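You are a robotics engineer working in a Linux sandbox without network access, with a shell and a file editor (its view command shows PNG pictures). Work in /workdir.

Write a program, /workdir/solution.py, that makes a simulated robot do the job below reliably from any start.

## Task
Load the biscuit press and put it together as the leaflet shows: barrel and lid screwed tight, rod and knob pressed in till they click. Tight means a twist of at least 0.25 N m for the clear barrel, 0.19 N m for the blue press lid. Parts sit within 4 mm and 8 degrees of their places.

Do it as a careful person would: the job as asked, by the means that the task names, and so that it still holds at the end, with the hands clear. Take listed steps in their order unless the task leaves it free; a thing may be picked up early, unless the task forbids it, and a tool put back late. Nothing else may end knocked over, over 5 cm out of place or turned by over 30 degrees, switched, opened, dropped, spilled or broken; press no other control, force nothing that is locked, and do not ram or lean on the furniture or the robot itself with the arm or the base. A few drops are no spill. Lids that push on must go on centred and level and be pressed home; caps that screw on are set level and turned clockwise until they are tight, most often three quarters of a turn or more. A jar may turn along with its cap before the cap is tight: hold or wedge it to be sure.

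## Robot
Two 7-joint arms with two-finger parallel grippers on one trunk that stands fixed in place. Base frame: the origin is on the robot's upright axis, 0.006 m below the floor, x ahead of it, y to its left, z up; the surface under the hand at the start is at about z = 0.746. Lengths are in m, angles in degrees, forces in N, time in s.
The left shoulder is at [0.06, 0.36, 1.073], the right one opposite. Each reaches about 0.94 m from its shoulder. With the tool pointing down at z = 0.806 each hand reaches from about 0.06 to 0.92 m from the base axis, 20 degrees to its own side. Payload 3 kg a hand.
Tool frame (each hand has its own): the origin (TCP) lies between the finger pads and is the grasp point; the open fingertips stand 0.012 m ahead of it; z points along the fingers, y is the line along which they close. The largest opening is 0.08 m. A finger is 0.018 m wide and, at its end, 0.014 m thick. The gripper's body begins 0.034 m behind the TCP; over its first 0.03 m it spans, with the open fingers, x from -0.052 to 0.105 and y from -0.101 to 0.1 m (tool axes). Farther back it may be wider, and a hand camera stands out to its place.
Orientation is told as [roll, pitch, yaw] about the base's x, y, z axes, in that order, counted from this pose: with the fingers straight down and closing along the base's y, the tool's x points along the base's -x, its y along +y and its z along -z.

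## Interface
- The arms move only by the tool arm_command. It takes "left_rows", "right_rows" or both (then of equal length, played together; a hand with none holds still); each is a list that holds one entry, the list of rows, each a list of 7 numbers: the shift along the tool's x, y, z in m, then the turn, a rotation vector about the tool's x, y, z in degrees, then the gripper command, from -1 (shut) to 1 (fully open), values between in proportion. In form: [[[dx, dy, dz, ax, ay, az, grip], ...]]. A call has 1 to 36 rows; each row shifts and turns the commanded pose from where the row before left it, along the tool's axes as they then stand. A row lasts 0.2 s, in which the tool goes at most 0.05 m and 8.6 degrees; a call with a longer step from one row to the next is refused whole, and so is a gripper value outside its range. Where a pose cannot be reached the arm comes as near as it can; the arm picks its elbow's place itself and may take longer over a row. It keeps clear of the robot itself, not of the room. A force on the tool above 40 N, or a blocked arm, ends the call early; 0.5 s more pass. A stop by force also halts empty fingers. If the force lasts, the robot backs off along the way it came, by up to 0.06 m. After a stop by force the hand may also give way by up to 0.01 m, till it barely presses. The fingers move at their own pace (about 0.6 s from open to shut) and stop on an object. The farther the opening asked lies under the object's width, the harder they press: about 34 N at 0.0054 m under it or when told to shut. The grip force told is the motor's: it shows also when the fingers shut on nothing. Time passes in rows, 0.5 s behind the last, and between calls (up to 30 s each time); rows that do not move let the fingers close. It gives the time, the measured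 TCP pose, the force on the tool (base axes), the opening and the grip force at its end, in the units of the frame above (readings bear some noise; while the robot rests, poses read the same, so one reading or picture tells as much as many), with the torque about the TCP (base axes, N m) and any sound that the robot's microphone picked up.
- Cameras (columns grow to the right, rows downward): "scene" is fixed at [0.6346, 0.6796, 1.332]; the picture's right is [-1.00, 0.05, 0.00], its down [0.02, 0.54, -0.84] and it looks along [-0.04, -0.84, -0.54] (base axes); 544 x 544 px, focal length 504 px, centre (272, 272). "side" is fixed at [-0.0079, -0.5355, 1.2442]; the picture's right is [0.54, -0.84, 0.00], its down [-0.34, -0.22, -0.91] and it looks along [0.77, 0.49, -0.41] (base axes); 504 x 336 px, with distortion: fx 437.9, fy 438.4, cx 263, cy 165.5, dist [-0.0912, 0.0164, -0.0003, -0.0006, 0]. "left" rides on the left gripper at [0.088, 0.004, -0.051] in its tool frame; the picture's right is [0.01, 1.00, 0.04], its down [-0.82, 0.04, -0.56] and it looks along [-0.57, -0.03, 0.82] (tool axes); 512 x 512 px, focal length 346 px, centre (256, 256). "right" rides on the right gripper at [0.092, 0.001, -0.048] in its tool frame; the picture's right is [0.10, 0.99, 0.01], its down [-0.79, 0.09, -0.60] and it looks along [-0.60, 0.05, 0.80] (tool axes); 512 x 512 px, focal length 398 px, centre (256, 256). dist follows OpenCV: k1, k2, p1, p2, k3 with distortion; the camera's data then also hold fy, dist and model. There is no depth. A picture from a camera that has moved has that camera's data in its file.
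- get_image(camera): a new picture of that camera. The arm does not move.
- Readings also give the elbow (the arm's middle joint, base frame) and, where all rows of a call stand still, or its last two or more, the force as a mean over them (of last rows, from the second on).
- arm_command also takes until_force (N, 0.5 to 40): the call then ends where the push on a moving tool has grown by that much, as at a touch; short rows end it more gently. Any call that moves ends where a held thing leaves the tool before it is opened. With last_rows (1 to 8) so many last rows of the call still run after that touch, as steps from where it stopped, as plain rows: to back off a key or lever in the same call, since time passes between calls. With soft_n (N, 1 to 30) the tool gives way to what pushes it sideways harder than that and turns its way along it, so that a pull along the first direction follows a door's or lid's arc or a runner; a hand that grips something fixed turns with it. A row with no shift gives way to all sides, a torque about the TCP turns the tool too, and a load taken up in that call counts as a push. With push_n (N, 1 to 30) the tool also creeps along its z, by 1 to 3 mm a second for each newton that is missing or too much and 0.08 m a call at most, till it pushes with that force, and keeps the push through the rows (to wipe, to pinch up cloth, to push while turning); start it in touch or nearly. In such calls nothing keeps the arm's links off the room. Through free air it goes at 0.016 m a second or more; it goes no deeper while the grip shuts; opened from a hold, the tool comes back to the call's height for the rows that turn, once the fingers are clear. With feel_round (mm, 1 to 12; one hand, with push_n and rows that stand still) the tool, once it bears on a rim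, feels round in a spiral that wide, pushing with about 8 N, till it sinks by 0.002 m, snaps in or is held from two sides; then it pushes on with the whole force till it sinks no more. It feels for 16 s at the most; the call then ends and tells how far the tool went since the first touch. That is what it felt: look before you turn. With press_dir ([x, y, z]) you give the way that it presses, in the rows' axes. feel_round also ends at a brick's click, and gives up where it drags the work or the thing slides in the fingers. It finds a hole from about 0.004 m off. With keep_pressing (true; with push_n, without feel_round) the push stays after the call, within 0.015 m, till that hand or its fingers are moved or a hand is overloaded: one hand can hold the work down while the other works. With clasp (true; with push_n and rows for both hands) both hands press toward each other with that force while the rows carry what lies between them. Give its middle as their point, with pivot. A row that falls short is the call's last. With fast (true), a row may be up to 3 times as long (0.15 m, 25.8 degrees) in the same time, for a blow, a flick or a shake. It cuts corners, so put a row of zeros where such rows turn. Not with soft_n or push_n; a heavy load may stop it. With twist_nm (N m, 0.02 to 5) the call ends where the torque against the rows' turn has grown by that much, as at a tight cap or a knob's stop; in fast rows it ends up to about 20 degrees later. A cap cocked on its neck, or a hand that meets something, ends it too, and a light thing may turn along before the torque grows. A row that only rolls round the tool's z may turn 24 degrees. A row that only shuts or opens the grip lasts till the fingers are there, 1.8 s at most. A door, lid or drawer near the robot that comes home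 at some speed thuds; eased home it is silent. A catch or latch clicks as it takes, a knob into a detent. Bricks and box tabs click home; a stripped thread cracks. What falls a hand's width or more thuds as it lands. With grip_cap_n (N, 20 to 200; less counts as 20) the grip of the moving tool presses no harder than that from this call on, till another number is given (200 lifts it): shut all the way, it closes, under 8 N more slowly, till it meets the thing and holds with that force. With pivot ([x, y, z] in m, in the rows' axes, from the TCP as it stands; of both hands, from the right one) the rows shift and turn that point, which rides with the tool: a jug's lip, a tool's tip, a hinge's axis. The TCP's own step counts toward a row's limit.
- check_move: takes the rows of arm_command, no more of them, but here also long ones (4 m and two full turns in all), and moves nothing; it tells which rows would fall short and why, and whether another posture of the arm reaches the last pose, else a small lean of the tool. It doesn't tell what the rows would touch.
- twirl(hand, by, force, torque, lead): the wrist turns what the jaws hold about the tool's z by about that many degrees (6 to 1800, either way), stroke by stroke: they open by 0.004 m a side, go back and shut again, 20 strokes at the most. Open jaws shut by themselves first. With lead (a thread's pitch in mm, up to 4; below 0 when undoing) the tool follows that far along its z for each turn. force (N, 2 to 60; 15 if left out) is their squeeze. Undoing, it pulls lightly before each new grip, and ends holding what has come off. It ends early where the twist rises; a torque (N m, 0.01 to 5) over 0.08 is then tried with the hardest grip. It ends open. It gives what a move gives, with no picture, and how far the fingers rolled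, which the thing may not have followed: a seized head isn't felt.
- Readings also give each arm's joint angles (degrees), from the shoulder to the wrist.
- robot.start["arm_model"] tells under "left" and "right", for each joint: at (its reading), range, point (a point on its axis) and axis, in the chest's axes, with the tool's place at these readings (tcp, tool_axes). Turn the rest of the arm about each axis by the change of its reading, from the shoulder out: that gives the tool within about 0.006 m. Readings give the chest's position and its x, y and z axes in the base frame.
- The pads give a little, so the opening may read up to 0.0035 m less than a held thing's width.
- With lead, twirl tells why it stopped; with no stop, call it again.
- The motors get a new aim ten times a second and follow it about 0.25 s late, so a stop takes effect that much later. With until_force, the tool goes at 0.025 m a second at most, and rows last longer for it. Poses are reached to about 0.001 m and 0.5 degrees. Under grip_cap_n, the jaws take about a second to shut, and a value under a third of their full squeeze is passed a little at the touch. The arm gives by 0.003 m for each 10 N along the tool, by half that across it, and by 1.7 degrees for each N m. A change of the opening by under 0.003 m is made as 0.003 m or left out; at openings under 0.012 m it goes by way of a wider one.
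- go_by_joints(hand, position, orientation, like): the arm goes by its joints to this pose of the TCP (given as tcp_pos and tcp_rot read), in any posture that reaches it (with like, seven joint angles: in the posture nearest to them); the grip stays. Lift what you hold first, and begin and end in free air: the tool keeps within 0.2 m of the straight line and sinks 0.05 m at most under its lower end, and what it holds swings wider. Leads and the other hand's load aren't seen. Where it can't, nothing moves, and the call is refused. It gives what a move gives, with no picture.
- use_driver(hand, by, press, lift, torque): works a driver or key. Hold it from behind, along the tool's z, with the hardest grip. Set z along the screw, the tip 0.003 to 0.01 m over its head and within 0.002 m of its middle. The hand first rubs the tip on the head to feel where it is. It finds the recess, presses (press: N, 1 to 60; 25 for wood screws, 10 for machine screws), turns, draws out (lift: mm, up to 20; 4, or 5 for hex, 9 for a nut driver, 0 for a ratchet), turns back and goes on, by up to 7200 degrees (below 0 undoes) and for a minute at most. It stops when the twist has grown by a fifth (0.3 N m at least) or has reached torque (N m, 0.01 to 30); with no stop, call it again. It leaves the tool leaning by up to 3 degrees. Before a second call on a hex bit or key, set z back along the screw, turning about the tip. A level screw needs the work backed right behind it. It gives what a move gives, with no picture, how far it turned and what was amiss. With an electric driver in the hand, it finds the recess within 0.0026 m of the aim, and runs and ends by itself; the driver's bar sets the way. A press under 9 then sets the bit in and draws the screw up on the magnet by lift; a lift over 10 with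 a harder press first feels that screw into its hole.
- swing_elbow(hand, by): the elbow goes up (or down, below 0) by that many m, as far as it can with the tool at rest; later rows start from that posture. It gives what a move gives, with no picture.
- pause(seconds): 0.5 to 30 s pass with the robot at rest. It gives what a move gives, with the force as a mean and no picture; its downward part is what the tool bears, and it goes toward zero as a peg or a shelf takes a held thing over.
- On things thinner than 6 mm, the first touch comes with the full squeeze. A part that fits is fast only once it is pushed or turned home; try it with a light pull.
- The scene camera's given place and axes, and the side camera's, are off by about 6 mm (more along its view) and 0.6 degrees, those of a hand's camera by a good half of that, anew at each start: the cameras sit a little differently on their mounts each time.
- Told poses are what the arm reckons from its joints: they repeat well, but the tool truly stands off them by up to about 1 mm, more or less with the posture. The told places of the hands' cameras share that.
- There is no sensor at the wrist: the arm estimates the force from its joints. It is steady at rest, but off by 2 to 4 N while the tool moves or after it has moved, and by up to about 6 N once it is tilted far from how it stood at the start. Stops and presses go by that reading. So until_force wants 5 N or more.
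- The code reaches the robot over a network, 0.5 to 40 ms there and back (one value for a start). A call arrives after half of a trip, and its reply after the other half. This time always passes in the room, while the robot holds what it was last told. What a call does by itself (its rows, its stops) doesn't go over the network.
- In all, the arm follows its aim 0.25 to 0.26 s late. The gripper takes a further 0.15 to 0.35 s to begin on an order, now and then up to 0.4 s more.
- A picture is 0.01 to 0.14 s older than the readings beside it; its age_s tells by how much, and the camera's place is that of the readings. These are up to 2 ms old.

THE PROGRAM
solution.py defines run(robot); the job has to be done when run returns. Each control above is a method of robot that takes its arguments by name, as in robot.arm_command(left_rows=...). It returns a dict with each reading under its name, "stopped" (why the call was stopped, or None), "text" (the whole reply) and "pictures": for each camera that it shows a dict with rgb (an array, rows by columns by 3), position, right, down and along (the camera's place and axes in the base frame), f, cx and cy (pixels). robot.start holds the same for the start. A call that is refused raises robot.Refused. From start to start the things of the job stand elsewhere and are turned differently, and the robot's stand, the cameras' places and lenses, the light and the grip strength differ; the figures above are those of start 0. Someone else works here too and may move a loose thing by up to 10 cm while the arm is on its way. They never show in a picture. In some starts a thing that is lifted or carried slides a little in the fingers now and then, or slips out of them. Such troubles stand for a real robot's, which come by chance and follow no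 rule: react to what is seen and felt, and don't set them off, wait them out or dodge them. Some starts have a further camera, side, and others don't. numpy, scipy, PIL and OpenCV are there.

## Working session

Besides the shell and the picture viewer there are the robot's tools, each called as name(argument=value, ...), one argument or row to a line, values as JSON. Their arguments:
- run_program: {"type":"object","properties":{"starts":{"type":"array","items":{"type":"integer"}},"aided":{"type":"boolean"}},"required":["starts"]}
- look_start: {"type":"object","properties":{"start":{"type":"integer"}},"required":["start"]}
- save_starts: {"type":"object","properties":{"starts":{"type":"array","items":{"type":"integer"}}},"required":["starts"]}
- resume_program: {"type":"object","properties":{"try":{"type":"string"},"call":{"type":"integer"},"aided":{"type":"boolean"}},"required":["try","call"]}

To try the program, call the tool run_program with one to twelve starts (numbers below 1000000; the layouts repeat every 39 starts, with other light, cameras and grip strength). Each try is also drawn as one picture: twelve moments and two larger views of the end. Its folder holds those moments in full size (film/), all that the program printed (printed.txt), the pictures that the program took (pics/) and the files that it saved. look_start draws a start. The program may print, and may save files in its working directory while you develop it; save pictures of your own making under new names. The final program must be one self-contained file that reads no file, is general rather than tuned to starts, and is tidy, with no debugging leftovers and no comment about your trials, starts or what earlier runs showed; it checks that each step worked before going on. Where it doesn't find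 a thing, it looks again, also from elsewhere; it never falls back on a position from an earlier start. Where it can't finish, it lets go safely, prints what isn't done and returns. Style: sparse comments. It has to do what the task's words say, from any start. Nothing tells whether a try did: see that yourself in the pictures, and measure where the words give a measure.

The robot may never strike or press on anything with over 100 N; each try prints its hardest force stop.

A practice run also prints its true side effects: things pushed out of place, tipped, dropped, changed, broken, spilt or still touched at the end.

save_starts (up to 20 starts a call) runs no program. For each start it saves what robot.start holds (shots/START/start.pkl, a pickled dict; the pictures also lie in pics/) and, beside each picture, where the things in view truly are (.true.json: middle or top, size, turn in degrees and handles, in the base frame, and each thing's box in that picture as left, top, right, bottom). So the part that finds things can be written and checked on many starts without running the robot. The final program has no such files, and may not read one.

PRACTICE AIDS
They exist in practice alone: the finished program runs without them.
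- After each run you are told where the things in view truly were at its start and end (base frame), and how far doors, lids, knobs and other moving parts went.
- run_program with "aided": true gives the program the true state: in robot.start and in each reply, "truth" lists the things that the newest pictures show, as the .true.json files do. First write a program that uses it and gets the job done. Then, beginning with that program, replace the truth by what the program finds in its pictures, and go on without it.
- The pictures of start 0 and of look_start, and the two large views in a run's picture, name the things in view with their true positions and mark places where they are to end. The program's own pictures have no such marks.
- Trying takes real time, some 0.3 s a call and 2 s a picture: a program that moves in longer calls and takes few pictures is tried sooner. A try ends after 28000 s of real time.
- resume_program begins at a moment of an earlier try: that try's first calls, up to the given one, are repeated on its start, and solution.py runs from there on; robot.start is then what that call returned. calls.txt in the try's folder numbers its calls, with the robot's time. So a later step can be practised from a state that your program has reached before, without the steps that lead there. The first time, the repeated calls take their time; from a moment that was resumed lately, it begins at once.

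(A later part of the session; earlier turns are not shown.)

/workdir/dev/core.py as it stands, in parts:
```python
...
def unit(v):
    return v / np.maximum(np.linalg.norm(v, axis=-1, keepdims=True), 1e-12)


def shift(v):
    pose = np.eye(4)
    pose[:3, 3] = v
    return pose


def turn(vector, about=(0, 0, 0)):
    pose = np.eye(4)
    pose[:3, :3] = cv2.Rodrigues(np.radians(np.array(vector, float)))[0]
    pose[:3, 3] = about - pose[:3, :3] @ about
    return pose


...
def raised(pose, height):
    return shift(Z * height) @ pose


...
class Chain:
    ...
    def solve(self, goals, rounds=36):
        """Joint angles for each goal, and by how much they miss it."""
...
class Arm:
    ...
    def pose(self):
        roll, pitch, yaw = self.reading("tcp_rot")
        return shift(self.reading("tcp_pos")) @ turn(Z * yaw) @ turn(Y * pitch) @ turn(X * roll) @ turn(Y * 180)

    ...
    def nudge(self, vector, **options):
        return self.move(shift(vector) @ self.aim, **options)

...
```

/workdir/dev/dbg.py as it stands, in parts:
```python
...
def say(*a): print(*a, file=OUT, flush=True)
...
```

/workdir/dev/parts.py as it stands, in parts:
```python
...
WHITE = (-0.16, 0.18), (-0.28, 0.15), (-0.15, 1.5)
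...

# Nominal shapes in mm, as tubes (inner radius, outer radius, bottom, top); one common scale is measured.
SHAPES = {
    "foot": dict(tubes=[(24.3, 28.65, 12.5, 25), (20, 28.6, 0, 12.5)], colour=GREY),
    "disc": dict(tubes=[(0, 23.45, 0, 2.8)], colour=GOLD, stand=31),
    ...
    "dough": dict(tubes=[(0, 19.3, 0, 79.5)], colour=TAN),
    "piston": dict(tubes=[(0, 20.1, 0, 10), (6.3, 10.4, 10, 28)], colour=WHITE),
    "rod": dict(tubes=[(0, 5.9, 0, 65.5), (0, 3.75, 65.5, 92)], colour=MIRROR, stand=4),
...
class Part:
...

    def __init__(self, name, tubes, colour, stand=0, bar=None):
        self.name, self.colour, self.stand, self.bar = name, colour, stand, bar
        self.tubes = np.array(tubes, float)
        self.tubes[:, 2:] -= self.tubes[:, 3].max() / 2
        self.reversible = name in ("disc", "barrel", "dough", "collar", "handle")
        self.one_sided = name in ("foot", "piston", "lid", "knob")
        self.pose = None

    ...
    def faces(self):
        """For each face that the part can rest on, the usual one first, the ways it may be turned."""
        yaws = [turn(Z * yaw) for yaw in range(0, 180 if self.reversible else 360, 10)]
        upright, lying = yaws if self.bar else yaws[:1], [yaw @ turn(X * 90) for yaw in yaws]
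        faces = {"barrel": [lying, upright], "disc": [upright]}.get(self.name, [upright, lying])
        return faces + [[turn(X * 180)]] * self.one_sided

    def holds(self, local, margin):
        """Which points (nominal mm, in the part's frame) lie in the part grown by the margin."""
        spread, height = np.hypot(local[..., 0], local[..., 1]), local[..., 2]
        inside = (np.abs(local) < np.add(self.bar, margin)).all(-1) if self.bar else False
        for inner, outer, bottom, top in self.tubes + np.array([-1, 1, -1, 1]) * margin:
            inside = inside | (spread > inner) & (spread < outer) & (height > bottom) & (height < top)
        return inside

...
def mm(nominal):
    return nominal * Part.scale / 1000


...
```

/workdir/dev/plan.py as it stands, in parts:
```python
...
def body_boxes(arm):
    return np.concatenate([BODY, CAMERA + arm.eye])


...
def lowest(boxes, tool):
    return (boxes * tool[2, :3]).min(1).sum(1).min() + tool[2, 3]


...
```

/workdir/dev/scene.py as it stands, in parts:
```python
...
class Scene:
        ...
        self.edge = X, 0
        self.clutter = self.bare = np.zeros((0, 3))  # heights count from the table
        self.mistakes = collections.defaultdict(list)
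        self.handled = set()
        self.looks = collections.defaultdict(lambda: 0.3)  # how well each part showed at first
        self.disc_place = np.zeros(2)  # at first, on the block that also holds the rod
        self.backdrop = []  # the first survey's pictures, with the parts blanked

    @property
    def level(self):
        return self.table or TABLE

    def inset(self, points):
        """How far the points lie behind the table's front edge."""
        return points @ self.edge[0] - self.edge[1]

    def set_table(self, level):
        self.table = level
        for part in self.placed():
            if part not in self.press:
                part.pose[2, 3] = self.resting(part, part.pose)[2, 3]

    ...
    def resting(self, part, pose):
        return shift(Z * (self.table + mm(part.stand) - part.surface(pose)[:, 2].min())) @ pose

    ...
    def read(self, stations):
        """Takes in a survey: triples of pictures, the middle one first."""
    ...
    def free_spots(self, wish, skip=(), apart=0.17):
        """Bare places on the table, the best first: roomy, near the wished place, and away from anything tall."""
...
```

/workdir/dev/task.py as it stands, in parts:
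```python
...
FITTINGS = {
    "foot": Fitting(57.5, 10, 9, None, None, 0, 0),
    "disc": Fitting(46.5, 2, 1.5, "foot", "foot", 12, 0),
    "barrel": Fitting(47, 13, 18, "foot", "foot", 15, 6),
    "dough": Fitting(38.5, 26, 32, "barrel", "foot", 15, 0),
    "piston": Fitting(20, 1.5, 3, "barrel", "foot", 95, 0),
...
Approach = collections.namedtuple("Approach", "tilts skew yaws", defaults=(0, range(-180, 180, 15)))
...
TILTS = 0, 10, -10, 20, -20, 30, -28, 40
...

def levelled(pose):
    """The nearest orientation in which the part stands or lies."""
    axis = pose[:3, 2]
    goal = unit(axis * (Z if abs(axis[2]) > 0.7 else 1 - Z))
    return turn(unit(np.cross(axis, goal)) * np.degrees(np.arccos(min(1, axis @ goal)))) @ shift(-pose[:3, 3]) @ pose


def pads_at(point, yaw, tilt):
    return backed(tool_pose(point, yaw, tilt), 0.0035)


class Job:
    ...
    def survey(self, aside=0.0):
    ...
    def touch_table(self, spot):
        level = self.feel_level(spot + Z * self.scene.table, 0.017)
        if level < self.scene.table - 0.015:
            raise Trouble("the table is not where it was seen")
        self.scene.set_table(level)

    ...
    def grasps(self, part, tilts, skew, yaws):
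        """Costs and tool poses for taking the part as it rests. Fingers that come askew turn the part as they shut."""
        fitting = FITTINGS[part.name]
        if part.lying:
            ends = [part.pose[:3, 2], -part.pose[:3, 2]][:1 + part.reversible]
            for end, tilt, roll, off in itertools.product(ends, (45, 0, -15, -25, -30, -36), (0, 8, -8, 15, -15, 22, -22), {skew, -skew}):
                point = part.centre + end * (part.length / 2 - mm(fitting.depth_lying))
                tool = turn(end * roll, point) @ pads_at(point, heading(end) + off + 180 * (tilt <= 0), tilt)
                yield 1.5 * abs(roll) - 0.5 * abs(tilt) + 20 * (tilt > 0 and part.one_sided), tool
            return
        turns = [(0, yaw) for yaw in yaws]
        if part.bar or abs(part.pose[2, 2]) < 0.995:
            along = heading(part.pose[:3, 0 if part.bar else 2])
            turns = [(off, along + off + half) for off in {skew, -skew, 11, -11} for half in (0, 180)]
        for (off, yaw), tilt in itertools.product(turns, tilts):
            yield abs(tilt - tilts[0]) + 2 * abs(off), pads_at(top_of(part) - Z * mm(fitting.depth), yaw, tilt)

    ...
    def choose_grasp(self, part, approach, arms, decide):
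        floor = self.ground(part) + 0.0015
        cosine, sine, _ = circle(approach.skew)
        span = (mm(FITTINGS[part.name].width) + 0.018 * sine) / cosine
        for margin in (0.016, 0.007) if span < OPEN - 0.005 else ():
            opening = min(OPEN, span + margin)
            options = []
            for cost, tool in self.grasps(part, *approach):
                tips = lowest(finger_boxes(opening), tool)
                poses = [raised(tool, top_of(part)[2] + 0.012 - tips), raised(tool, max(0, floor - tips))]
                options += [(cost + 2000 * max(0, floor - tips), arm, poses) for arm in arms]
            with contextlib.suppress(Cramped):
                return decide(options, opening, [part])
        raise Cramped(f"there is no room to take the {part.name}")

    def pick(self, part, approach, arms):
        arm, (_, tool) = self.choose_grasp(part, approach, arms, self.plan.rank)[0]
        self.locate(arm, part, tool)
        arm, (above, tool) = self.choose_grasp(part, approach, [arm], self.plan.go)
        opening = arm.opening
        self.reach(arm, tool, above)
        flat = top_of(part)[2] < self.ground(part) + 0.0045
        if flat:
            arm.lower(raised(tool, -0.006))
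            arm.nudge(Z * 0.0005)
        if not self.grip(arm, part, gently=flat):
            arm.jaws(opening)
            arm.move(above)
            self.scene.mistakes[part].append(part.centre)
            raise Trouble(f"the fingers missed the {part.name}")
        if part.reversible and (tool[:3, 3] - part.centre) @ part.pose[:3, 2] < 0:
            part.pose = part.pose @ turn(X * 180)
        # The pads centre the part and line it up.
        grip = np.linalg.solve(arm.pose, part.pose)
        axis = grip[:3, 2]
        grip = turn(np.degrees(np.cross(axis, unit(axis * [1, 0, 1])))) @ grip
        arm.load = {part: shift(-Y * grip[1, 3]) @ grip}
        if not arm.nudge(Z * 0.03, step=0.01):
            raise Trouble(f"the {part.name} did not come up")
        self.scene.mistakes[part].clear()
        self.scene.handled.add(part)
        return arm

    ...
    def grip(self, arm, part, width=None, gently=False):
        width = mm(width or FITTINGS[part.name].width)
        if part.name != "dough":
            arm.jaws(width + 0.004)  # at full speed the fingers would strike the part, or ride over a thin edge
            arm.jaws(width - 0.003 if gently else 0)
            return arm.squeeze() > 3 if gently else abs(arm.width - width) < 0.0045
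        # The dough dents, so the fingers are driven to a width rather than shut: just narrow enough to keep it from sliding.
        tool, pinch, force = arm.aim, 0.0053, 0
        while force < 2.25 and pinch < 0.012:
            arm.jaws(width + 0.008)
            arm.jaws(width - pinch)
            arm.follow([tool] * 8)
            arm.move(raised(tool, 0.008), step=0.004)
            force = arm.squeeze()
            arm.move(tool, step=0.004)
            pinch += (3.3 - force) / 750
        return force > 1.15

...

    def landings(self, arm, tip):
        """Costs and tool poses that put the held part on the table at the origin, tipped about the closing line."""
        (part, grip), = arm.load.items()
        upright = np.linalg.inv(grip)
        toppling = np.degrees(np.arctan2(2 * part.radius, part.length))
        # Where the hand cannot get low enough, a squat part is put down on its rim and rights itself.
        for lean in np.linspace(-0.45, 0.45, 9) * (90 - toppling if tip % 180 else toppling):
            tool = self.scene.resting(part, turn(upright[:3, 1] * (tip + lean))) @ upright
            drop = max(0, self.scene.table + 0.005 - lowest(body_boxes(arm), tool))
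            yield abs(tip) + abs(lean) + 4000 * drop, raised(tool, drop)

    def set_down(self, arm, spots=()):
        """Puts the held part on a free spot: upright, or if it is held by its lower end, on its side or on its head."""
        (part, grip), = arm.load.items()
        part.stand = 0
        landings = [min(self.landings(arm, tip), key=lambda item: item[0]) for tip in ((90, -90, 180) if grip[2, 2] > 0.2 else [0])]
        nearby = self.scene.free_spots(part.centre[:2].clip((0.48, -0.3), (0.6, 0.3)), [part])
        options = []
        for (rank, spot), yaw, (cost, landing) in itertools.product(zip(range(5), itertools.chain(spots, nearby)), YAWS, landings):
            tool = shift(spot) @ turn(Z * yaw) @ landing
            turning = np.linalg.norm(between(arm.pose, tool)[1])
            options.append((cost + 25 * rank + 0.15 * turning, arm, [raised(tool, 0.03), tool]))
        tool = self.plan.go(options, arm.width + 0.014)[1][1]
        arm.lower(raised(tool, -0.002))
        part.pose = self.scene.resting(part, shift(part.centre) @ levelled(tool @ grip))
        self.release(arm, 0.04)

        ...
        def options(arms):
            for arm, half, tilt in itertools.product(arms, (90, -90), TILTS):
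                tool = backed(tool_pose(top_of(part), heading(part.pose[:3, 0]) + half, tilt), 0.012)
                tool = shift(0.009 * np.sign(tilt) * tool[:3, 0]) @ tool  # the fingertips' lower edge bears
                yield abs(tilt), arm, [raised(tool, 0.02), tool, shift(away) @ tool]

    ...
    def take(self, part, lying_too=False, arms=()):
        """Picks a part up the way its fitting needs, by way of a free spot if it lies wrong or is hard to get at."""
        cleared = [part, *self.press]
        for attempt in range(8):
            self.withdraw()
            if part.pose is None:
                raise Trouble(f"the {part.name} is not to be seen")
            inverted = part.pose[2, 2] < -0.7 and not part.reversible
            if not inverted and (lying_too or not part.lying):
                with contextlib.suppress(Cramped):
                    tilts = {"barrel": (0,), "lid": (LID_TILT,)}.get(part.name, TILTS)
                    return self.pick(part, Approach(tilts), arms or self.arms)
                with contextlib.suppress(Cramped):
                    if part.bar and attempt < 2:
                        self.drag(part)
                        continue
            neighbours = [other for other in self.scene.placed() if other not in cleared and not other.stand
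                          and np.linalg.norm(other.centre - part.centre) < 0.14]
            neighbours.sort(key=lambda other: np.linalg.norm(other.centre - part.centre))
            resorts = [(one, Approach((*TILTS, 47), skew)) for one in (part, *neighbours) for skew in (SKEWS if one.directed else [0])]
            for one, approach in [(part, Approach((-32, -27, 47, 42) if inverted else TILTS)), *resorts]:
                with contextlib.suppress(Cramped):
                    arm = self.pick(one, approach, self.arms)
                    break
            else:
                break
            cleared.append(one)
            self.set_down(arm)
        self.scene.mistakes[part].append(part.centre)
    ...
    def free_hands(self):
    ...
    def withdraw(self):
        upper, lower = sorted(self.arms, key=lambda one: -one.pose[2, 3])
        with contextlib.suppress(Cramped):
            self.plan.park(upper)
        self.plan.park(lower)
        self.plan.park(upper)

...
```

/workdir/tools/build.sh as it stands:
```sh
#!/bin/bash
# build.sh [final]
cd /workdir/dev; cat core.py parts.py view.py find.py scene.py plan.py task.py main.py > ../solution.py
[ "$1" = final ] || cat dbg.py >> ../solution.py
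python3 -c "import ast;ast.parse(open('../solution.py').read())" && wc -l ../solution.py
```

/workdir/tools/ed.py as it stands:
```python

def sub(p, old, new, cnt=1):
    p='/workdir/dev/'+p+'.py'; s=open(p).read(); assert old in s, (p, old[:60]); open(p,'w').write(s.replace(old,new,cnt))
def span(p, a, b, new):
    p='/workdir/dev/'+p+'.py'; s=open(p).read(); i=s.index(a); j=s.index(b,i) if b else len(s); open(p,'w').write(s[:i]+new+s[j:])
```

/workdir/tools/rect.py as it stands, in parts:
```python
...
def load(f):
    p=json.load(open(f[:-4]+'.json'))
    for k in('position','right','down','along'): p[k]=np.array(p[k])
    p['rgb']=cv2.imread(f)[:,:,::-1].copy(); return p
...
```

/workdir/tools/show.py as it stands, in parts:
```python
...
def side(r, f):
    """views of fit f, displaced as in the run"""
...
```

```bash
cd /workdir && grep -vE "survey/travel|park/travel|JOINTS|^   side|squeeze|circle_round|nudge|go/travel" runs/073_start197/trace.txt | cut -c1-140
```

```text
  . 111 lower/trim r 23 82 [431.4 8.0 750.9] [0 -0 0] F [-1 0 -1] Tz -0.13 0.03 w 0.0 21.6 !! {'stopped': 'stopped in row 17 (right hand)'} 
  . 114 feel_level/trim r 1 84 [432.3 7.6 777.4] [0 0 -0] F [1 0 -1] Tz -0.04 0.05 w 0.0 21.8  
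EXP lay collar
 > pick 115 collar  
  fit locate collar [118, 121] moved [-0.1 3.6 0.0] rot 0.0 err [-0.0 0.0 0.4] tilt 0 grow 0.0% score 0.80 0.82
  . 123 reach/trim r 5 99 [831.5 -241.4 758.6] [0 -27 45] F [-2 -2 -1] Tz 0.11 0.07 w 37.7 0.0  
  . 124 grip/jaws r 1 100 [831.3 -241.3 758.7] [0 -27 44] F [-1 -2 -2] Tz 0.14 0.07 w 25.9 0.0  
  . 125 grip/jaws r 1 101 [831.3 -241.3 758.7] [0 -27 44] F [-2 -2 -2] Tz 0.14 0.06 w 21.8 30.8  
 > set_down 126 right
  . 128 lower/trim r 17 110 [609.9 -262.0 756.8] [0 47 16] F [-1 -0 0] Tz -0.22 0.01 w 21.8 31.6 !! {'stopped': 'stopped in row 17 (right ha
  . 131 release/jaws r 1 113 [609.4 -262.0 756.7] [0 47 16] F [-0 -1 1] Tz -0.25 0.0 w 35.9 0.0  
EXP take collar
 > pick 133 collar  
  fit locate collar [136, 139] moved [10.8 1.1 -0.0] rot 0.8 err [8.2 -4.6 -0.0] tilt 90 grow 0.3% score 0.77 0.81
  . 141 reach/trim r 7 128 [607.4 -265.8 753.3] [-0 -0 16] F [0 1 -2] Tz -0.01 0.05 w 38.1 0.1  
  . 142 grip/jaws r 1 129 [607.4 -265.7 753.3] [-0 -0 16] F [0 1 -2] Tz -0.01 0.05 w 26.3 0.1  
  . 143 grip/jaws r 1 130 [607.3 -265.7 753.3] [-0 -0 16] F [0 1 -2] Tz -0.02 0.05 w 21.5 30.9  
 > set_down 144 right
  . 146 lower/trim r 17 138 [602.0 -264.7 771.5] [-0 66 -14] F [-0 0 1] Tz -0.09 0.01 w 21.5 31.1  
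  . 147 release/jaws r 1 140 [602.1 -264.7 771.6] [-0 66 -14] F [-0 0 1] Tz -0.07 0.01 w 35.5 0.1  
 > pick 149 collar  
  fit locate collar [152, 155] moved [18.7 -0.9 -0.1] rot 0.0 err [-19.9 12.8 0.4] tilt 0 grow 0.1% score 0.00 0.00
 < pick 155 TROUBLE the collar is not where it was seen
EXP trouble the collar is not where it was seen
 > survey 157
   presence foot 0.66/3 disc 0.75/2 barrel 0.50/2 dough 0.74/4 piston 0.63/5 rod 0.36/2 lid 0.58/3 collar 0.00/41 handle 0.59/2 knob 0.69/2
   spot collar [640 -285 747] z1.0 0 score 0.64 rival 0.23 err [1 -7 0] tilt 0
EXP take collar
 > pick 266 collar  
  fit locate collar [269, 272] moved [-0.1 5.3 0.0] rot 0.0 err [-0.4 0.2 0.5] tilt 0 grow 0.1% score 0.81 0.82
  . 274 reach/trim r 5 250 [639.1 -278.3 759.1] [0 -0 -0] F [-0 0 -1] Tz -0.03 -0.08 w 38.5 0.0  
  . 275 grip/jaws r 1 252 [639.1 -278.2 759.1] [0 -0 -0] F [-1 1 -0] Tz -0.07 -0.08 w 26.3 0.1  
  . 276 grip/jaws r 1 253 [639.1 -278.2 759.1] [0 -0 -0] F [-1 1 -0] Tz -0.07 -0.08 w 21.8 31.0  
 > set_down 277 right
  . 279 lower/trim r 17 260 [560.9 -311.8 758.9] [0 -0 -0] F [-0 -1 2] Tz -0.15 0.1 w 21.8 31.5 !! {'stopped': 'stopped in row 17 (right han
  . 282 release/jaws r 1 262 [560.1 -312.3 759.1] [-0 0 -0] F [-1 0 -0] Tz -0.09 0.09 w 35.9 0.0  
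EXP lay knob
 > pick 285 knob  
  fit locate knob [288, 291] moved [-0.1 1.4 0.0] rot 0.0 err [-1.4 0.4 -0.1] tilt 0 grow 0.4% score 0.50 0.50
  fit locate knob [288, 291] moved [-0.1 1.4 0.0] rot 0.0 err [-1.4 0.4 -0.1] tilt 0 grow 0.4% score 0.65 0.64
  . 293 reach/trim l 6 281 [556.6 -66.7 756.4] [-0 -27 -15] F [0 2 1] Tz 0.02 -0.07 w 37.7 0.1  
  . 294 grip/jaws l 1 282 [556.8 -66.4 756.3] [0 -27 -15] F [-0 2 0] Tz -0.03 -0.04 w 25.9 0.1  
  . 295 grip/jaws l 1 283 [556.8 -66.4 756.3] [0 -27 -15] F [-0 2 0] Tz -0.02 -0.06 w 21.8 30.8  
 > set_down 296 left
  . 298 lower/trim l 16 294 [464.0 -96.3 758.2] [0 46 -90] F [-1 -0 4] Tz 0.02 -0.15 w 21.8 30.8 !! {'stopped': 'stopped in row 16 (left han
  . 301 release/jaws l 1 296 [464.1 -96.4 758.2] [-0 46 -90] F [-1 0 3] Tz 0.04 -0.17 w 35.9 0.0  
EXP invert knob
  fit locate knob [306, 309] moved [-6.5 0.2 0.1] rot 7.1 err [-1.4 1.3 -0.0] tilt 90 grow 0.0% score 0.67 0.65
 > pick 309 knob  
  . 311 reach/trim r 7 316 [457.2 -83.1 758.9] [9 -25 -86] F [0 -1 -1] Tz -0.03 0.09 w 38.1 0.0  
  . 312 grip/jaws r 1 318 [456.7 -82.9 758.9] [9 -25 -87] F [2 -0 -3] Tz -0.08 0.08 w 25.9 0.0  
  . 313 grip/jaws r 1 318 [456.7 -83.0 758.8] [9 -25 -87] F [0 1 -2] Tz -0.06 0.08 w 21.8 30.8  
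 > set_down 314 right
  . 317 lower/trim r 17 335 [465.5 -94.9 759.8] [0 48 -83] F [-2 -2 1] Tz -0.29 0.05 w 21.8 31.3 !! {'stopped': 'stopped in row 17 (right ha
  . 320 release/jaws r 1 338 [465.2 -94.8 759.9] [-0 47 -84] F [-1 0 2] Tz -0.06 0.05 w 35.9 0.0  
EXP take knob
 > pick 323 knob  
  fit locate knob [326, 329] moved [1.5 -6.1 0.0] rot 0.0 err [1.4 -5.6 -2.1](old) tilt 163 grow 0.2% score 0.71 0.73
  fit locate knob [326, 329] moved [1.5 -6.1 0.0] rot 0.0 err [1.4 -5.6 -2.1](old) tilt 163 grow 0.2% score 0.74 0.75
  . 331 reach/trim r 6 356 [466.4 -95.1 756.4] [0 -27 135] F [-2 -0 0] Tz -0.11 0.01 w 38.1 0.0  
  . 332 grip/jaws r 1 357 [466.5 -95.1 756.4] [0 -27 135] F [-2 -0 0] Tz -0.09 0.01 w 25.9 0.1  
  . 333 grip/jaws r 1 358 [466.5 -95.1 756.4] [0 -27 135] F [-2 -0 0] Tz -0.11 0.01 w 22.2 31.3  
 > set_down 334 right
  . 336 lower/trim r 16 368 [457.3 -84.2 755.6] [0 45 150] F [0 0 -1] Tz -0.07 -0.05 w 22.2 31.3 !! {'stopped': 'stopped in row 16 (right ha
  . 337 release/jaws r 1 369 [457.3 -84.2 755.6] [0 45 150] F [0 0 -1] Tz -0.05 -0.05 w 36.3 0.0  
 > pick 340 knob  
  fit locate knob [343, 346] moved [-10.7 -1.9 0.1] rot 2.2 err [-1.8 1.1 0.1] tilt 90 grow 0.2% score 0.55 0.41
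  . 348 reach/trim r 7 387 [457.4 -92.1 754.1] [0 -15 152] F [-1 1 1] Tz -0.02 -0.09 w 38.1 0.3  
  . 349 grip/jaws r 1 388 [457.4 -92.1 754.1] [0 -15 152] F [-2 0 2] Tz -0.06 -0.09 w 25.9 0.0  
  . 350 grip/jaws r 1 389 [457.4 -92.1 754.0] [0 -15 152] F [-2 0 2] Tz -0.07 -0.09 w 21.8 30.7  
 > set_down 351 right
  . 353 lower/trim r 16 399 [463.4 -86.4 756.7] [-0 52 90] F [-0 0 -1] Tz -0.06 -0.05 w 21.8 31.5  
  . 354 release/jaws r 1 400 [463.4 -86.4 756.8] [-0 52 90] F [-0 0 -1] Tz -0.04 -0.05 w 35.9 0.0  
 > pick 356 knob  
  fit locate knob [359, 362] moved [-2.2 7.6 0.0] rot 0.0 err [0.2 -0.5 -0.1] tilt 0 grow 0.3% score 0.53 0.53
  fit locate knob [359, 362] moved [-2.2 7.6 0.0] rot 0.0 err [0.2 -0.5 -0.1] tilt 0 grow 0.3% score 0.75 0.77
  . 364 reach/trim r 5 414 [460.8 -81.1 756.4] [0 -0 0] F [-1 -1 -2] Tz 0.08 -0.03 w 37.7 0.1  
  . 365 grip/jaws r 1 415 [460.7 -80.9 756.4] [0 -0 0] F [-1 -0 -3] Tz 0.08 -0.02 w 25.5 0.1  
  . 366 grip/jaws r 1 416 [460.5 -80.8 756.6] [0 -0 0] F [-1 -1 -2] Tz -0.04 -0.02 w 21.8 31.2  
 > set_down 367 right
  . 369 lower/trim r 17 422 [463.7 -87.5 756.6] [-0 0 0] F [-0 -2 0] Tz 0.04 -0.03 w 21.8 30.8 !! {'stopped': 'stopped in row 17 (right hand
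  . 372 release/jaws r 1 425 [463.7 -88.0 756.4] [-0 0 0] F [-1 -2 0] Tz -0.07 -0.04 w 35.9 0.1  
EXP lay piston
 > pick 375 piston  
  fit locate piston [378, 381] moved [6.1 1.9 -0.4] rot 0.0 err [6.6 -2.9 -0.1] tilt 0 grow -0.9% score 0.45 0.30
  fit locate piston [378, 381] moved [0.5 5.4 0.1] rot 0.0 err [1.1 0.5 0.4] tilt 0 grow 0.2% score 0.75 0.77
  . 383 reach/trim r 6 440 [511.8 -228.2 767.5] [0 -27 180] F [-0 0 1] Tz -0.05 -0.02 w 35.2 0.1  
  . 384 grip/jaws r 1 442 [511.8 -228.2 767.5] [0 -27 180] F [-0 0 1] Tz -0.06 -0.03 w 23.3 0.1  
  . 385 grip/jaws r 1 442 [511.8 -228.2 767.5] [0 -27 180] F [-0 0 1] Tz -0.04 -0.03 w 18.9 30.6  
 > set_down 386 right
  . 388 lower/trim r 17 453 [424.1 -218.4 765.4] [0 51 90] F [-1 0 -1] Tz 0.02 -0.08 w 18.9 30.8 !! {'stopped': 'stopped in row 16 (right ha
  . 391 release/jaws r 1 456 [424.1 -217.9 765.7] [0 51 90] F [1 -2 -3] Tz -0.14 -0.07 w 32.9 0.1  
EXP invert piston
  fit locate piston [396, 399] moved [7.7 18.1 -0.2] rot -0.5 err [2.8 7.8 3.9] tilt 117 grow 0.0% score 0.38 0.31
 > pick 399 piston  
  . 401 reach/trim r 9 472 [431.8 -226.4 781.8] [0 -25 90] F [-1 0 0] Tz -0.04 0.03 w 35.2 0.2 !! {'stopped': 'stopped in row 6 (right hand)
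  . 402 reach/trim r 5 473 [431.6 -226.3 781.3] [0 -25 90] F [-1 -1 -0] Tz -0.1 -0.01 w 34.8 0.3 !! {'stopped': 'stopped in row 2 (right han
  . 403 pick/reach r 1 474 [432.0 -226.5 803.8] [0 -25 90] F [-1 -1 -0] Tz -0.07 0.13 w 34.8 0.1  
 < pick 403 TROUBLE something is in the fingers' way
EXP trouble something is in the fingers' way
 > survey 405
   presence foot 0.66/3 disc 0.75/2 barrel 0.50/2 dough 0.74/4 piston 0.07/8 rod 0.35/2 lid 0.58/3 collar 0.59/1 handle 0.58/2 knob 0.64/0
   spot piston [430 -225 758] z0.0 0 score 0.34 rival 0.20 err [0 -4 4] tilt 117
EXP take piston
 > pick 513 piston  
  fit locate piston [516, 519] moved [1.2 12.5 -0.2] rot -2.0 err [2.8 7.4 4.0] tilt 117 grow 0.1% score 0.42 0.31
  . 521 reach/trim r 9 586 [433.9 -200.9 760.3] [0 45 85] F [-0 -0 -1] Tz -0.07 -0.09 w 34.8 0.1  
  . 522 grip/jaws r 1 587 [433.9 -200.8 760.3] [0 45 85] F [0 2 -1] Tz -0.08 -0.08 w 22.6 0.0  
  . 523 grip/jaws r 1 588 [433.9 -200.8 760.3] [0 45 85] F [-2 0 -0] Tz -0.03 -0.09 w 0.0 24.7  
  . 524 pick/jaws r 1 589 [433.9 -200.8 760.3] [0 45 85] F [-2 0 -0] Tz -0.02 -0.09 w 35.2 0.1  
  . 525 take/pick r 1 590 [434.2 -202.2 803.7] [0 45 85] F [-1 -1 -2] Tz -0.08 -0.07 w 35.2 0.0  
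 < pick 525 TROUBLE the fingers missed the piston
EXP trouble the fingers missed the piston
 > survey 526
   presence foot 0.67/3 disc 0.75/2 barrel 0.50/2 dough 0.74/4 piston 0.01/29 rod 0.36/2 lid 0.58/3 collar 0.61/1 handle 0.59/2 knob 0.64/0
   spot piston [423 -248 752] z-1.0 0 score 0.35 rival 0.18 err [-1 -7 -2] tilt 117
EXP take piston
 > pick 634 piston  
  fit locate piston [637, 640] moved [-0.8 6.5 0.1] rot 0.0 err [-3.7 -2.7 -1.6] tilt 117 grow 0.0% score 0.24 0.19
  fit locate piston [637, 640] moved [5.4 -1.4 -0.3] rot 0.0 err [2.5 -10.5 -2.0] tilt 117 grow -0.2% score 0.39 0.28
 < pick 640 TROUBLE the piston is not where it was seen
EXP trouble the piston is not where it was seen
 > survey 641
   presence foot 0.66/3 disc 0.75/2 barrel 0.51/2 dough 0.74/4 piston 0.39/10 rod 0.36/2 lid 0.58/3 collar 0.61/1 handle 0.58/2 knob 0.64/0
   spot piston [420 -262 758] z0.0 0 score 0.22 rival 0.19 err [-4 -22 4] tilt 117
EXP take piston
 > pick 749 piston  
  fit locate piston [752, 755] moved [1.9 10.4 -0.0] rot -0.7 err [-4.8 -8.1 4.1] tilt 117 grow 0.1% score 0.33 0.30
  . 757 reach/trim r 9 806 [414.2 -259.4 761.3] [0 -25 66] F [0 0 -1] Tz -0.02 0.0 w 34.8 0.0  
  . 758 grip/jaws r 1 807 [414.2 -259.5 761.3] [0 -25 66] F [0 0 -1] Tz 0.0 -0.01 w 22.9 0.0  
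  . 759 grip/jaws r 1 808 [414.2 -259.5 761.3] [0 -25 66] F [0 0 -1] Tz 0.0 -0.01 w 0.0 24.1  
  . 760 pick/jaws r 1 810 [414.2 -259.5 761.3] [0 -25 66] F [0 0 -1] Tz -0.01 0.0 w 35.2 0.1  
  . 761 take/pick r 1 810 [414.6 -259.3 803.7] [0 -25 66] F [-1 -2 0] Tz -0.03 -0.05 w 35.2 0.0  
 < pick 761 TROUBLE the fingers missed the piston
EXP trouble the fingers missed the piston
 > survey 762
   presence foot 0.66/3 disc 0.75/2 barrel 0.51/2 dough 0.73/4 piston 0.02/33 rod 0.37/2 lid 0.59/3 collar 0.60/1 handle 0.59/2 knob 0.64/0
   spot piston [433 -228 752] z-1.0 0 score 0.42 rival 0.20 err [-3 -7 -2] tilt 117
END t 889 k 0.9568 table 0.7389 cpu 160
SEAT
```

```bash
cd /workdir && cat dev/find.py
```

```text
Fit = collections.namedtuple("Fit", "motion growth mount score worst")


def edges(part, pose, view, spacing, cover):
    points, tangents = part.outline(pose, view.position, spacing)
    shown = np.ones(len(points), bool)
    for other in cover:
        if other is not part and other.colour is not CLEAR:
            shown &= ~other.hides(points, view.position, other.pose)
    return points[shown], view.normals(points[shown], tangents[shown])


def match(part, pose, view, offsets, cover=(), spacing=5):
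    """How well the picture shows the part at each offset from the pose, and how much of it is in sight there."""
    points, normals = edges(part, pose, view, spacing, cover)
    if len(points) < 6:
        return np.zeros((2, len(offsets)))
    moves = np.float32(view.project(pose[:3, 3] + offsets) - view.project(pose[:3, 3]))[:, None]
    pixels = moves + np.float32(view.project(points))
    u, v = np.float32(normals.T)
    free = sample(view.free, pixels)
    grain = sample(view.grain, pixels)
    score = (free * (grain[..., 0] * (u * u - v * v) + grain[..., 1] * 2 * u * v)).sum(1) / (free.sum(1) + 2)
    pixels = moves + np.float32(view.project(part.patch(pose)))
    tint = np.maximum(view.likeness(part.colour, pixels), 0.5 - sample(view.free, pixels)).mean(1)
    return score.clip(0) * np.minimum(1, tint / 0.6), np.clip(2 * free.mean(1) - 0.6, 0, 1)


def square(count, step):
    line = np.arange(-count, count + 1) * step
    return np.stack(np.meshgrid(line, line, [0]), -1).reshape(-1, 3)


def search(part, views, rests, cells, cover=()):
    """Scores and poses, best first, of the part in any of its resting poses near any of the cells."""
    middle = rests[0][:3, 3]
    seen = np.array([view.sees(cells + middle) for view in views])
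    alike = np.array([np.max([view.likeness(part.colour, view.project(cells + point))
                              for point in (part.patch(rests[0])[::3] if len(rests) == 1 else [middle])], 0) for view in views])
    likely = (seen * alike).sum(0) > 0.6 * seen.sum(0)
    offsets = square(8, 0.0025)
    found = []
    for tile in np.unique(np.round(cells[likely] / 0.035), axis=0) * 0.035:
        near = sorted((view for view in views if view.sees(tile + middle + offsets[::36]).mean() > 0.3),
                      key=lambda view: np.linalg.norm(view.position - tile - middle))[:4]
        for rest in rests * bool(near):
            total, weight = 0, 0.5
            for view in near:
                score, sight = match(part, shift(tile) @ rest, view, offsets, cover)
                total += sight * (0.8 * cv2.dilate(score.reshape(17, 17), np.ones((3, 3))).ravel() + 0.2 * score)
                weight += sight
                if (total / weight).max() < 0.14 and weight.min() > 1.4:
                    break
            found.append(((total / weight).max(), shift(tile + offsets[(total / weight).argmax()]) @ rest))
    return sorted(found, key=lambda item: -item[0])


def agreement(items, views, offsets, cover=(), spacing=5):
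    """How well all the views show the items, which are parts with their poses, at each offset."""
    score, sight = np.stack([match(*item, view, offsets, cover, spacing) for item in items for view in views], 1)
    return (score * sight).sum(0) / (sight.sum(0) + 0.3)


def settle(part, views, pose, rise, cover=()):
    """The best score within a few mm of the pose, and the pose that has it."""
    offsets = np.concatenate([square(7, 0.0005) + Z * height for height in np.arange(-rise, rise + 1e-6, 0.00075)])
    scores = agreement([(part, pose)], views, offsets, cover, 2.5) * (1 - 18 * np.linalg.norm(offsets, axis=1))
    return scores.max(), shift(offsets[scores.argmax()]) @ pose


def leaning(part, views, centre, tilts, rise, cover=()):
    """The pose near the centre that matches best, among those that lean by one of the tilts."""
    leans = {tuple(circle(side) * tilt) for side in range(0, 360, 30) for tilt in tilts}
    return max((settle(part, views, shift(centre) @ turn(lean), rise, cover) for lean in leans), key=lambda item: item[0])[1]


def nearest_edges(view, pixels, normals, reach):
    """How far along each normal the picture's edge lies, and how clear it is."""
    steps = np.arange(-reach - 2, reach + 2.1, 0.5)
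    across = pixels[:, None] + steps[:, None] * normals[:, None]
    along = normals[:, None, ::-1] * [1, -1]
    profile = sum(sample(view.image, across + along * side) for side in (-2, -1, 0, 1, 2)) / 5
    slope = np.linalg.norm(ndimage.gaussian_filter1d(profile, 1.3, axis=1, order=1, mode="nearest"), axis=2)
    before, at, after = slope[:, :-2], slope[:, 1:-1], slope[:, 2:]
    clarity = at ** 2 / (at ** 2 + 3 ** 2 + 0.1 * at.max(1, keepdims=True) ** 2) * (at >= before) * (at > after)
    clarity *= (sample(view.free, across[:, 1:-1]) > 0.99) & (sample(view.free, pixels[:, None]) > 0.99)
    pick = np.arange(len(pixels)), (clarity * np.exp(-(steps[1:-1] / reach) ** 2)).argmax(1)
    distance = steps[1:-1][pick[1]] + 0.5 * vertex(-before[pick], -at[pick], -after[pick])
    return distance, clarity[pick]


def fit(group, views, freedom, slack=(0, 0), axes=np.eye(3), cover=(), roam=0.006):
    """Draws a rigid group of parts onto the edges in the views.

    freedom is the expected spread of its shift and turn in the given axes and of its scale, slack that of the mounts.
    Returns the motion of the group, its change of scale, the change of the last view's mount, and how well it matches,
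    on the whole and at worst."""
    mounts = [id(view.error) for view in views]
    slots = [slice(7 + 6 * mounts.index(mount), 13 + 6 * mounts.index(mount)) for mount in mounts]
    spread = np.concatenate([freedom, *[np.repeat(slack, 3)] * len(views)])
    centre = group[-1].centre
    state = np.zeros(len(spread))

    def update():
        for view, slot in zip(views, slots):
            view.mount(view.error + state[slot])
        motion = shift(axes @ state[:3]) @ turn(axes @ state[3:6], centre)
        grow = shift(centre) @ np.diag([*[1 + state[6]] * 3, 1]) @ shift(-centre)
        return motion, [(part, motion @ grow @ part.pose) for part in group]

    motion, posed = update()
    for reach in [0, 5] * bool(roam) + [3, 2, 2]:
        rows, gaps, weights = [], [], []
        for view, slot in zip(views, slots):
            if not reach:
                step = 1.3 * np.linalg.norm(view.position - centre) / view.focal
                offsets = square(int(roam / step) + 1, step) @ view.axes
                jump = offsets[sum(np.prod(match(*item, view, offsets, cover), 0) for item in posed).argmax()]
            for part, pose in posed:
                points, normals = edges(part, pose, view, 1.5, cover)
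                pixels = view.project(points)
                if reach:
                    gap, clarity = nearest_edges(view, pixels, normals, reach)
                else:
                    gap, clarity = (normals * (view.project(points + jump) - pixels)).sum(1), view.sees(points)
                sight, lever = points - view.position, points - centre
                rate = view.focal * normals @ view.axes[:2] - np.outer((normals * (pixels - view.centre)).sum(1), view.axes[2])
                rate /= np.maximum(sight @ view.axes[2], 0.005)[:, None]
                row = np.zeros((len(points), len(state)))
                row[:, :7] = np.column_stack([rate @ axes, np.radians(np.cross(lever, rate)) @ axes, (lever * rate).sum(1)])
                row[:, slot] = -np.hstack([rate @ view.tool[:3, :3], np.radians(np.cross(sight, rate)) @ view.tool[:3, :3]])
                rows.append(row * spread)
                gaps.append(gap + row @ state)
                weights.append(clarity)
        rows, gaps, weights = map(np.concatenate, (rows, gaps, weights))
        solution = state / np.maximum(spread, 1e-9)
        for width in np.geomspace(reach, 0.5, 7) if reach else (100, 30, 10):
            trust = rows.T * weights / (1 + ((gaps - rows @ solution) / width) ** 2) ** 2
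            solution = np.linalg.solve(trust @ rows + (2 if reach else 100) * np.eye(len(state)), trust @ gaps)
        state = solution * spread
        motion, posed = update()
    score, sight = np.hstack([match(*item, view, np.zeros((1, 3)), cover) for view in views for item in posed])
    for view in views:
        view.mount(view.error)
    return Fit(motion, state[6], state[slots[-1]], score @ sight / (sight.sum() + 0.1), score[sight > 0.3].min(initial=1))


def fit_either_way(part, views, freedom, slack, **options):
    """Fits a loose part, and turns it over if that explains clearly more edges; returns its pose and the fit."""
    found = []
    for part.pose in [part.pose @ turn(X * 180)] * (part.one_sided and not part.lying) + [part.pose]:
        result = fit([part], views, freedom, slack, **options)
        count = sum(len(edges(part, part.pose, view, 2.5, ())[0]) for view in views) * (1 + 0.08 * part.pose[2, 2])
        found.append((count, result.motion @ part.pose, result))
    chance = max(result.score for _, _, result in found) / 2
    return max(found, key=lambda item: item[0] * (item[2].score - chance))[1:]
```

```bash
cd /workdir && cat > /tmp/e.py <<'E'
exec(open('tools/ed.py').read())
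sub('parts','colour=WHITE),','colour=WHITE, slump=117),')
sub('parts','''# Nominal shapes in mm, as tubes (inner radius, outer radius, bottom, top); one common scale is measured.
''','''# Nominal shapes in mm, as tubes (inner radius, outer radius, bottom, top); one common scale is measured.
# A part may start on a stand of some height, have a bar across it, or not lie level when it is on its side.
''')
sub('parts','''stand=0, bar=None):
        self.name, self.colour, self.stand, self.bar = name, colour, stand, bar
''','''stand=0, bar=None, slump=90):
        self.name, self.colour, self.stand, self.bar, self.slump = name, colour, stand, bar, slump
''')
sub('parts','''    @property
    def directed(''','''    @property
    def inverted(self):
        return self.pose[2, 2] < -0.7 and not self.reversible

    @property
    def directed(''')
sub('parts','[yaw @ turn(X * 90) for yaw in yaws]','[yaw @ turn(X * self.slump) for yaw in yaws]')
sub('parts','''    def holds(self, local''','''    def toppled(self, pose):
        """The pose turned onto the nearest face that the part can rest on."""
        tilt = np.degrees(np.arccos(np.clip(pose[2, 2], -1, 1)))
        return turn(unit(np.cross(Z, pose[:3, 2])) * min(np.subtract((0, self.slump, 180), tilt), key=abs), pose[:3, 3]) @ pose

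    def holds(self, local''')
span('task','def levelled(','def pads_at(','''def grip_width(part):
    return 2 * part.radius if part.inverted else mm(FITTINGS[part.name].width)


def held(part, tool):
    """The part's pose in the tool frame, once the pads have centred it and lined it up."""
    grip = np.linalg.solve(tool, part.pose)
    if part.reversible and grip[:3, 3] @ grip[:3, 2] > 0:
        grip = grip @ turn(X * 180)
    axis = grip[:3, 2]
    grip = turn(np.degrees(np.cross(axis, unit(axis * [1, 0, 1])))) @ grip
    return shift(-Y * grip[1, 3]) @ grip


''')
span('task','''        if part.reversible and (tool[:3, 3] - part.centre)''','''        if not arm.nudge(Z * 0.03, step=0.01):''','''        arm.load = {part: held(part, arm.pose)}
''')
sub('task',' + 20 * (tilt > 0 and part.one_sided), tool',', tool')
sub('task','span = (mm(FITTINGS[part.name].width) + 0.018','span = (grip_width(part) + 0.018')
sub('task','width = mm(width or FITTINGS[part.name].width)','width = mm(width) if width else grip_width(part)')
sub('task','''                options += [(cost + 2000 * max(0, floor - tips), arm, poses) for arm in arms]
''','''                for arm in arms:
                    righting = min(cost for cost, _ in self.landings(arm, part, held(part, tool))) if part.lying else 0
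                    options.append((cost + righting + 2000 * max(0, floor - tips), arm, poses))
''')
span('task','    def landings(self','        nearby = ','''    def landings(self, arm, part, grip):
        """Costs and tool poses that put a held part on the table, at the origin.

        It ends upright, or if it is held by its lower end, on its side or on its head. Where the hand cannot get low
        enough for that, a squat part is put down on its rim and settles by itself."""
        upright = np.linalg.inv(grip)
        toppling = np.degrees(np.arctan2(2 * part.radius, part.length))
        for tip in (90, -90, 180) if grip[2, 2] > 0.2 else [0]:
            ways = []
            for lean in np.linspace(-0.45, 0.45, 9) * (90 - toppling if tip % 180 else toppling):
                tool = self.scene.resting(part, turn(upright[:3, 1] * (tip + lean))) @ upright
                drop = max(0, self.scene.table + 0.005 - lowest(body_boxes(arm), tool))
                ways.append((abs(tip) + abs(lean) + 4000 * drop, raised(tool, drop)))
            yield min(ways, key=lambda way: way[0])

    def set_down(self, arm, spots=()):
        (part, grip), = arm.load.items()
        part.stand = 0
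        landings = self.landings(arm, part, grip)
''')
sub('task','shift(part.centre) @ levelled(tool @ grip))','part.toppled(part.pose))')
sub('task','''            inverted = part.pose[2, 2] < -0.7 and not part.reversible
            if not inverted and''','''            if not part.inverted and''')
sub('task','if inverted else TILTS','if part.inverted else TILTS')
E
python3 /tmp/e.py; cat > exp.py <<'E'
s.touch_table(next(s.scene.free_spots((0.5, 0))))
for name in ('piston', 'collar', 'piston', 'handle'):
    p = s.parts[name]
    say('EXP lay', name)
    s.withdraw()
    if name != 'handle':
        arm = s.pick(p, Approach((-32, -27, 47, 42)), s.arms)
        arm.load = {p: arm.load[p] @ turn(X * 180)}
        s.set_down(arm)
        p.pose = p.pose @ turn(X * 180)
        s.free_hands(); s.survey()
    for i in range(3):
        say('EXP take', name)
        try:
            s.set_down(s.take(p)); break
        except Trouble as e:
            say('EXP trouble', e); s.free_hands(); s.survey()
E
echo "070_start197 109 exec" > resume.txt; bash tools/build.sh
```

```text
2165 ../solution.py
```

resume_program(
  try="070_start197",
  call=109,
  aided=true,
)

```text
start 197: the program ran to its end; ended at 1175 s after 1151 calls; force stops 0; side effects: none; picture: runs/074_start197/film.png
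truly, at the start (base frame, m): press foot middle [0.746, -0.151, 0.75], turned -111.0 degrees; star disc middle [0.6, 0.161, 0.77], turned -140.0 degrees; chilled dough log middle [0.607, -0.114, 0.777], turned -112.0 degrees; white piston middle [0.509, -0.228, 0.752], turned -111.0 degrees; red dosing collar middle [0.832, -0.24, 0.747], turned -167.0 degrees; black cross handle middle [0.868, -0.137, 0.746], turned 78.0 degrees; clear barrel middle [0.657, 0.021, 0.761], turned -112.0 degrees; piston rod middle [0.57, 0.098, 0.786], turned -56.0 degrees; blue press lid middle [0.528, -0.008, 0.751], turned -149.0 degrees; blue end knob middle [0.56, -0.067, 0.748], turned 18.0 degrees; parts holder middle [0.588, 0.132, 0.753], turned -117.0 degrees; red lollipop middle [0.804, 0.243, 0.777], turned -123.0 degrees; biscuit fence middle [0.766, 0.291, 0.763], turned -123.0 degrees; biscuit chimney middle [0.666, 0.409, 0.756], turned -99.0 degrees; biscuit tree middle [0.842, 0.302, 0.778], turned -123.0 degrees; biscuit rack middle [0.817, 0.316, 0.747], turned -123.0 degrees
truly, at the end (base frame, m): press foot middle [0.746, -0.151, 0.75], turned -111.0 degrees; star disc middle [0.6, 0.161, 0.77], turned -140.0 degrees; chilled dough log middle [0.607, -0.114, 0.777], turned -112.0 degrees; white piston middle [0.469, -0.186, 0.754], turned 144.0 degrees; red dosing collar middle [0.615, -0.247, 0.75], turned 105.0 degrees; black cross handle middle [0.442, -0.05, 0.746], turned 149.0 degrees; clear barrel middle [0.657, 0.021, 0.761], turned -112.0 degrees; piston rod middle [0.57, 0.098, 0.786], turned -56.0 degrees; blue press lid middle [0.528, -0.008, 0.751], turned -149.0 degrees; blue end knob middle [0.56, -0.067, 0.748], turned 18.0 degrees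; biscuit chimney middle [0.666, 0.409, 0.756], turned -99.0 degrees
```

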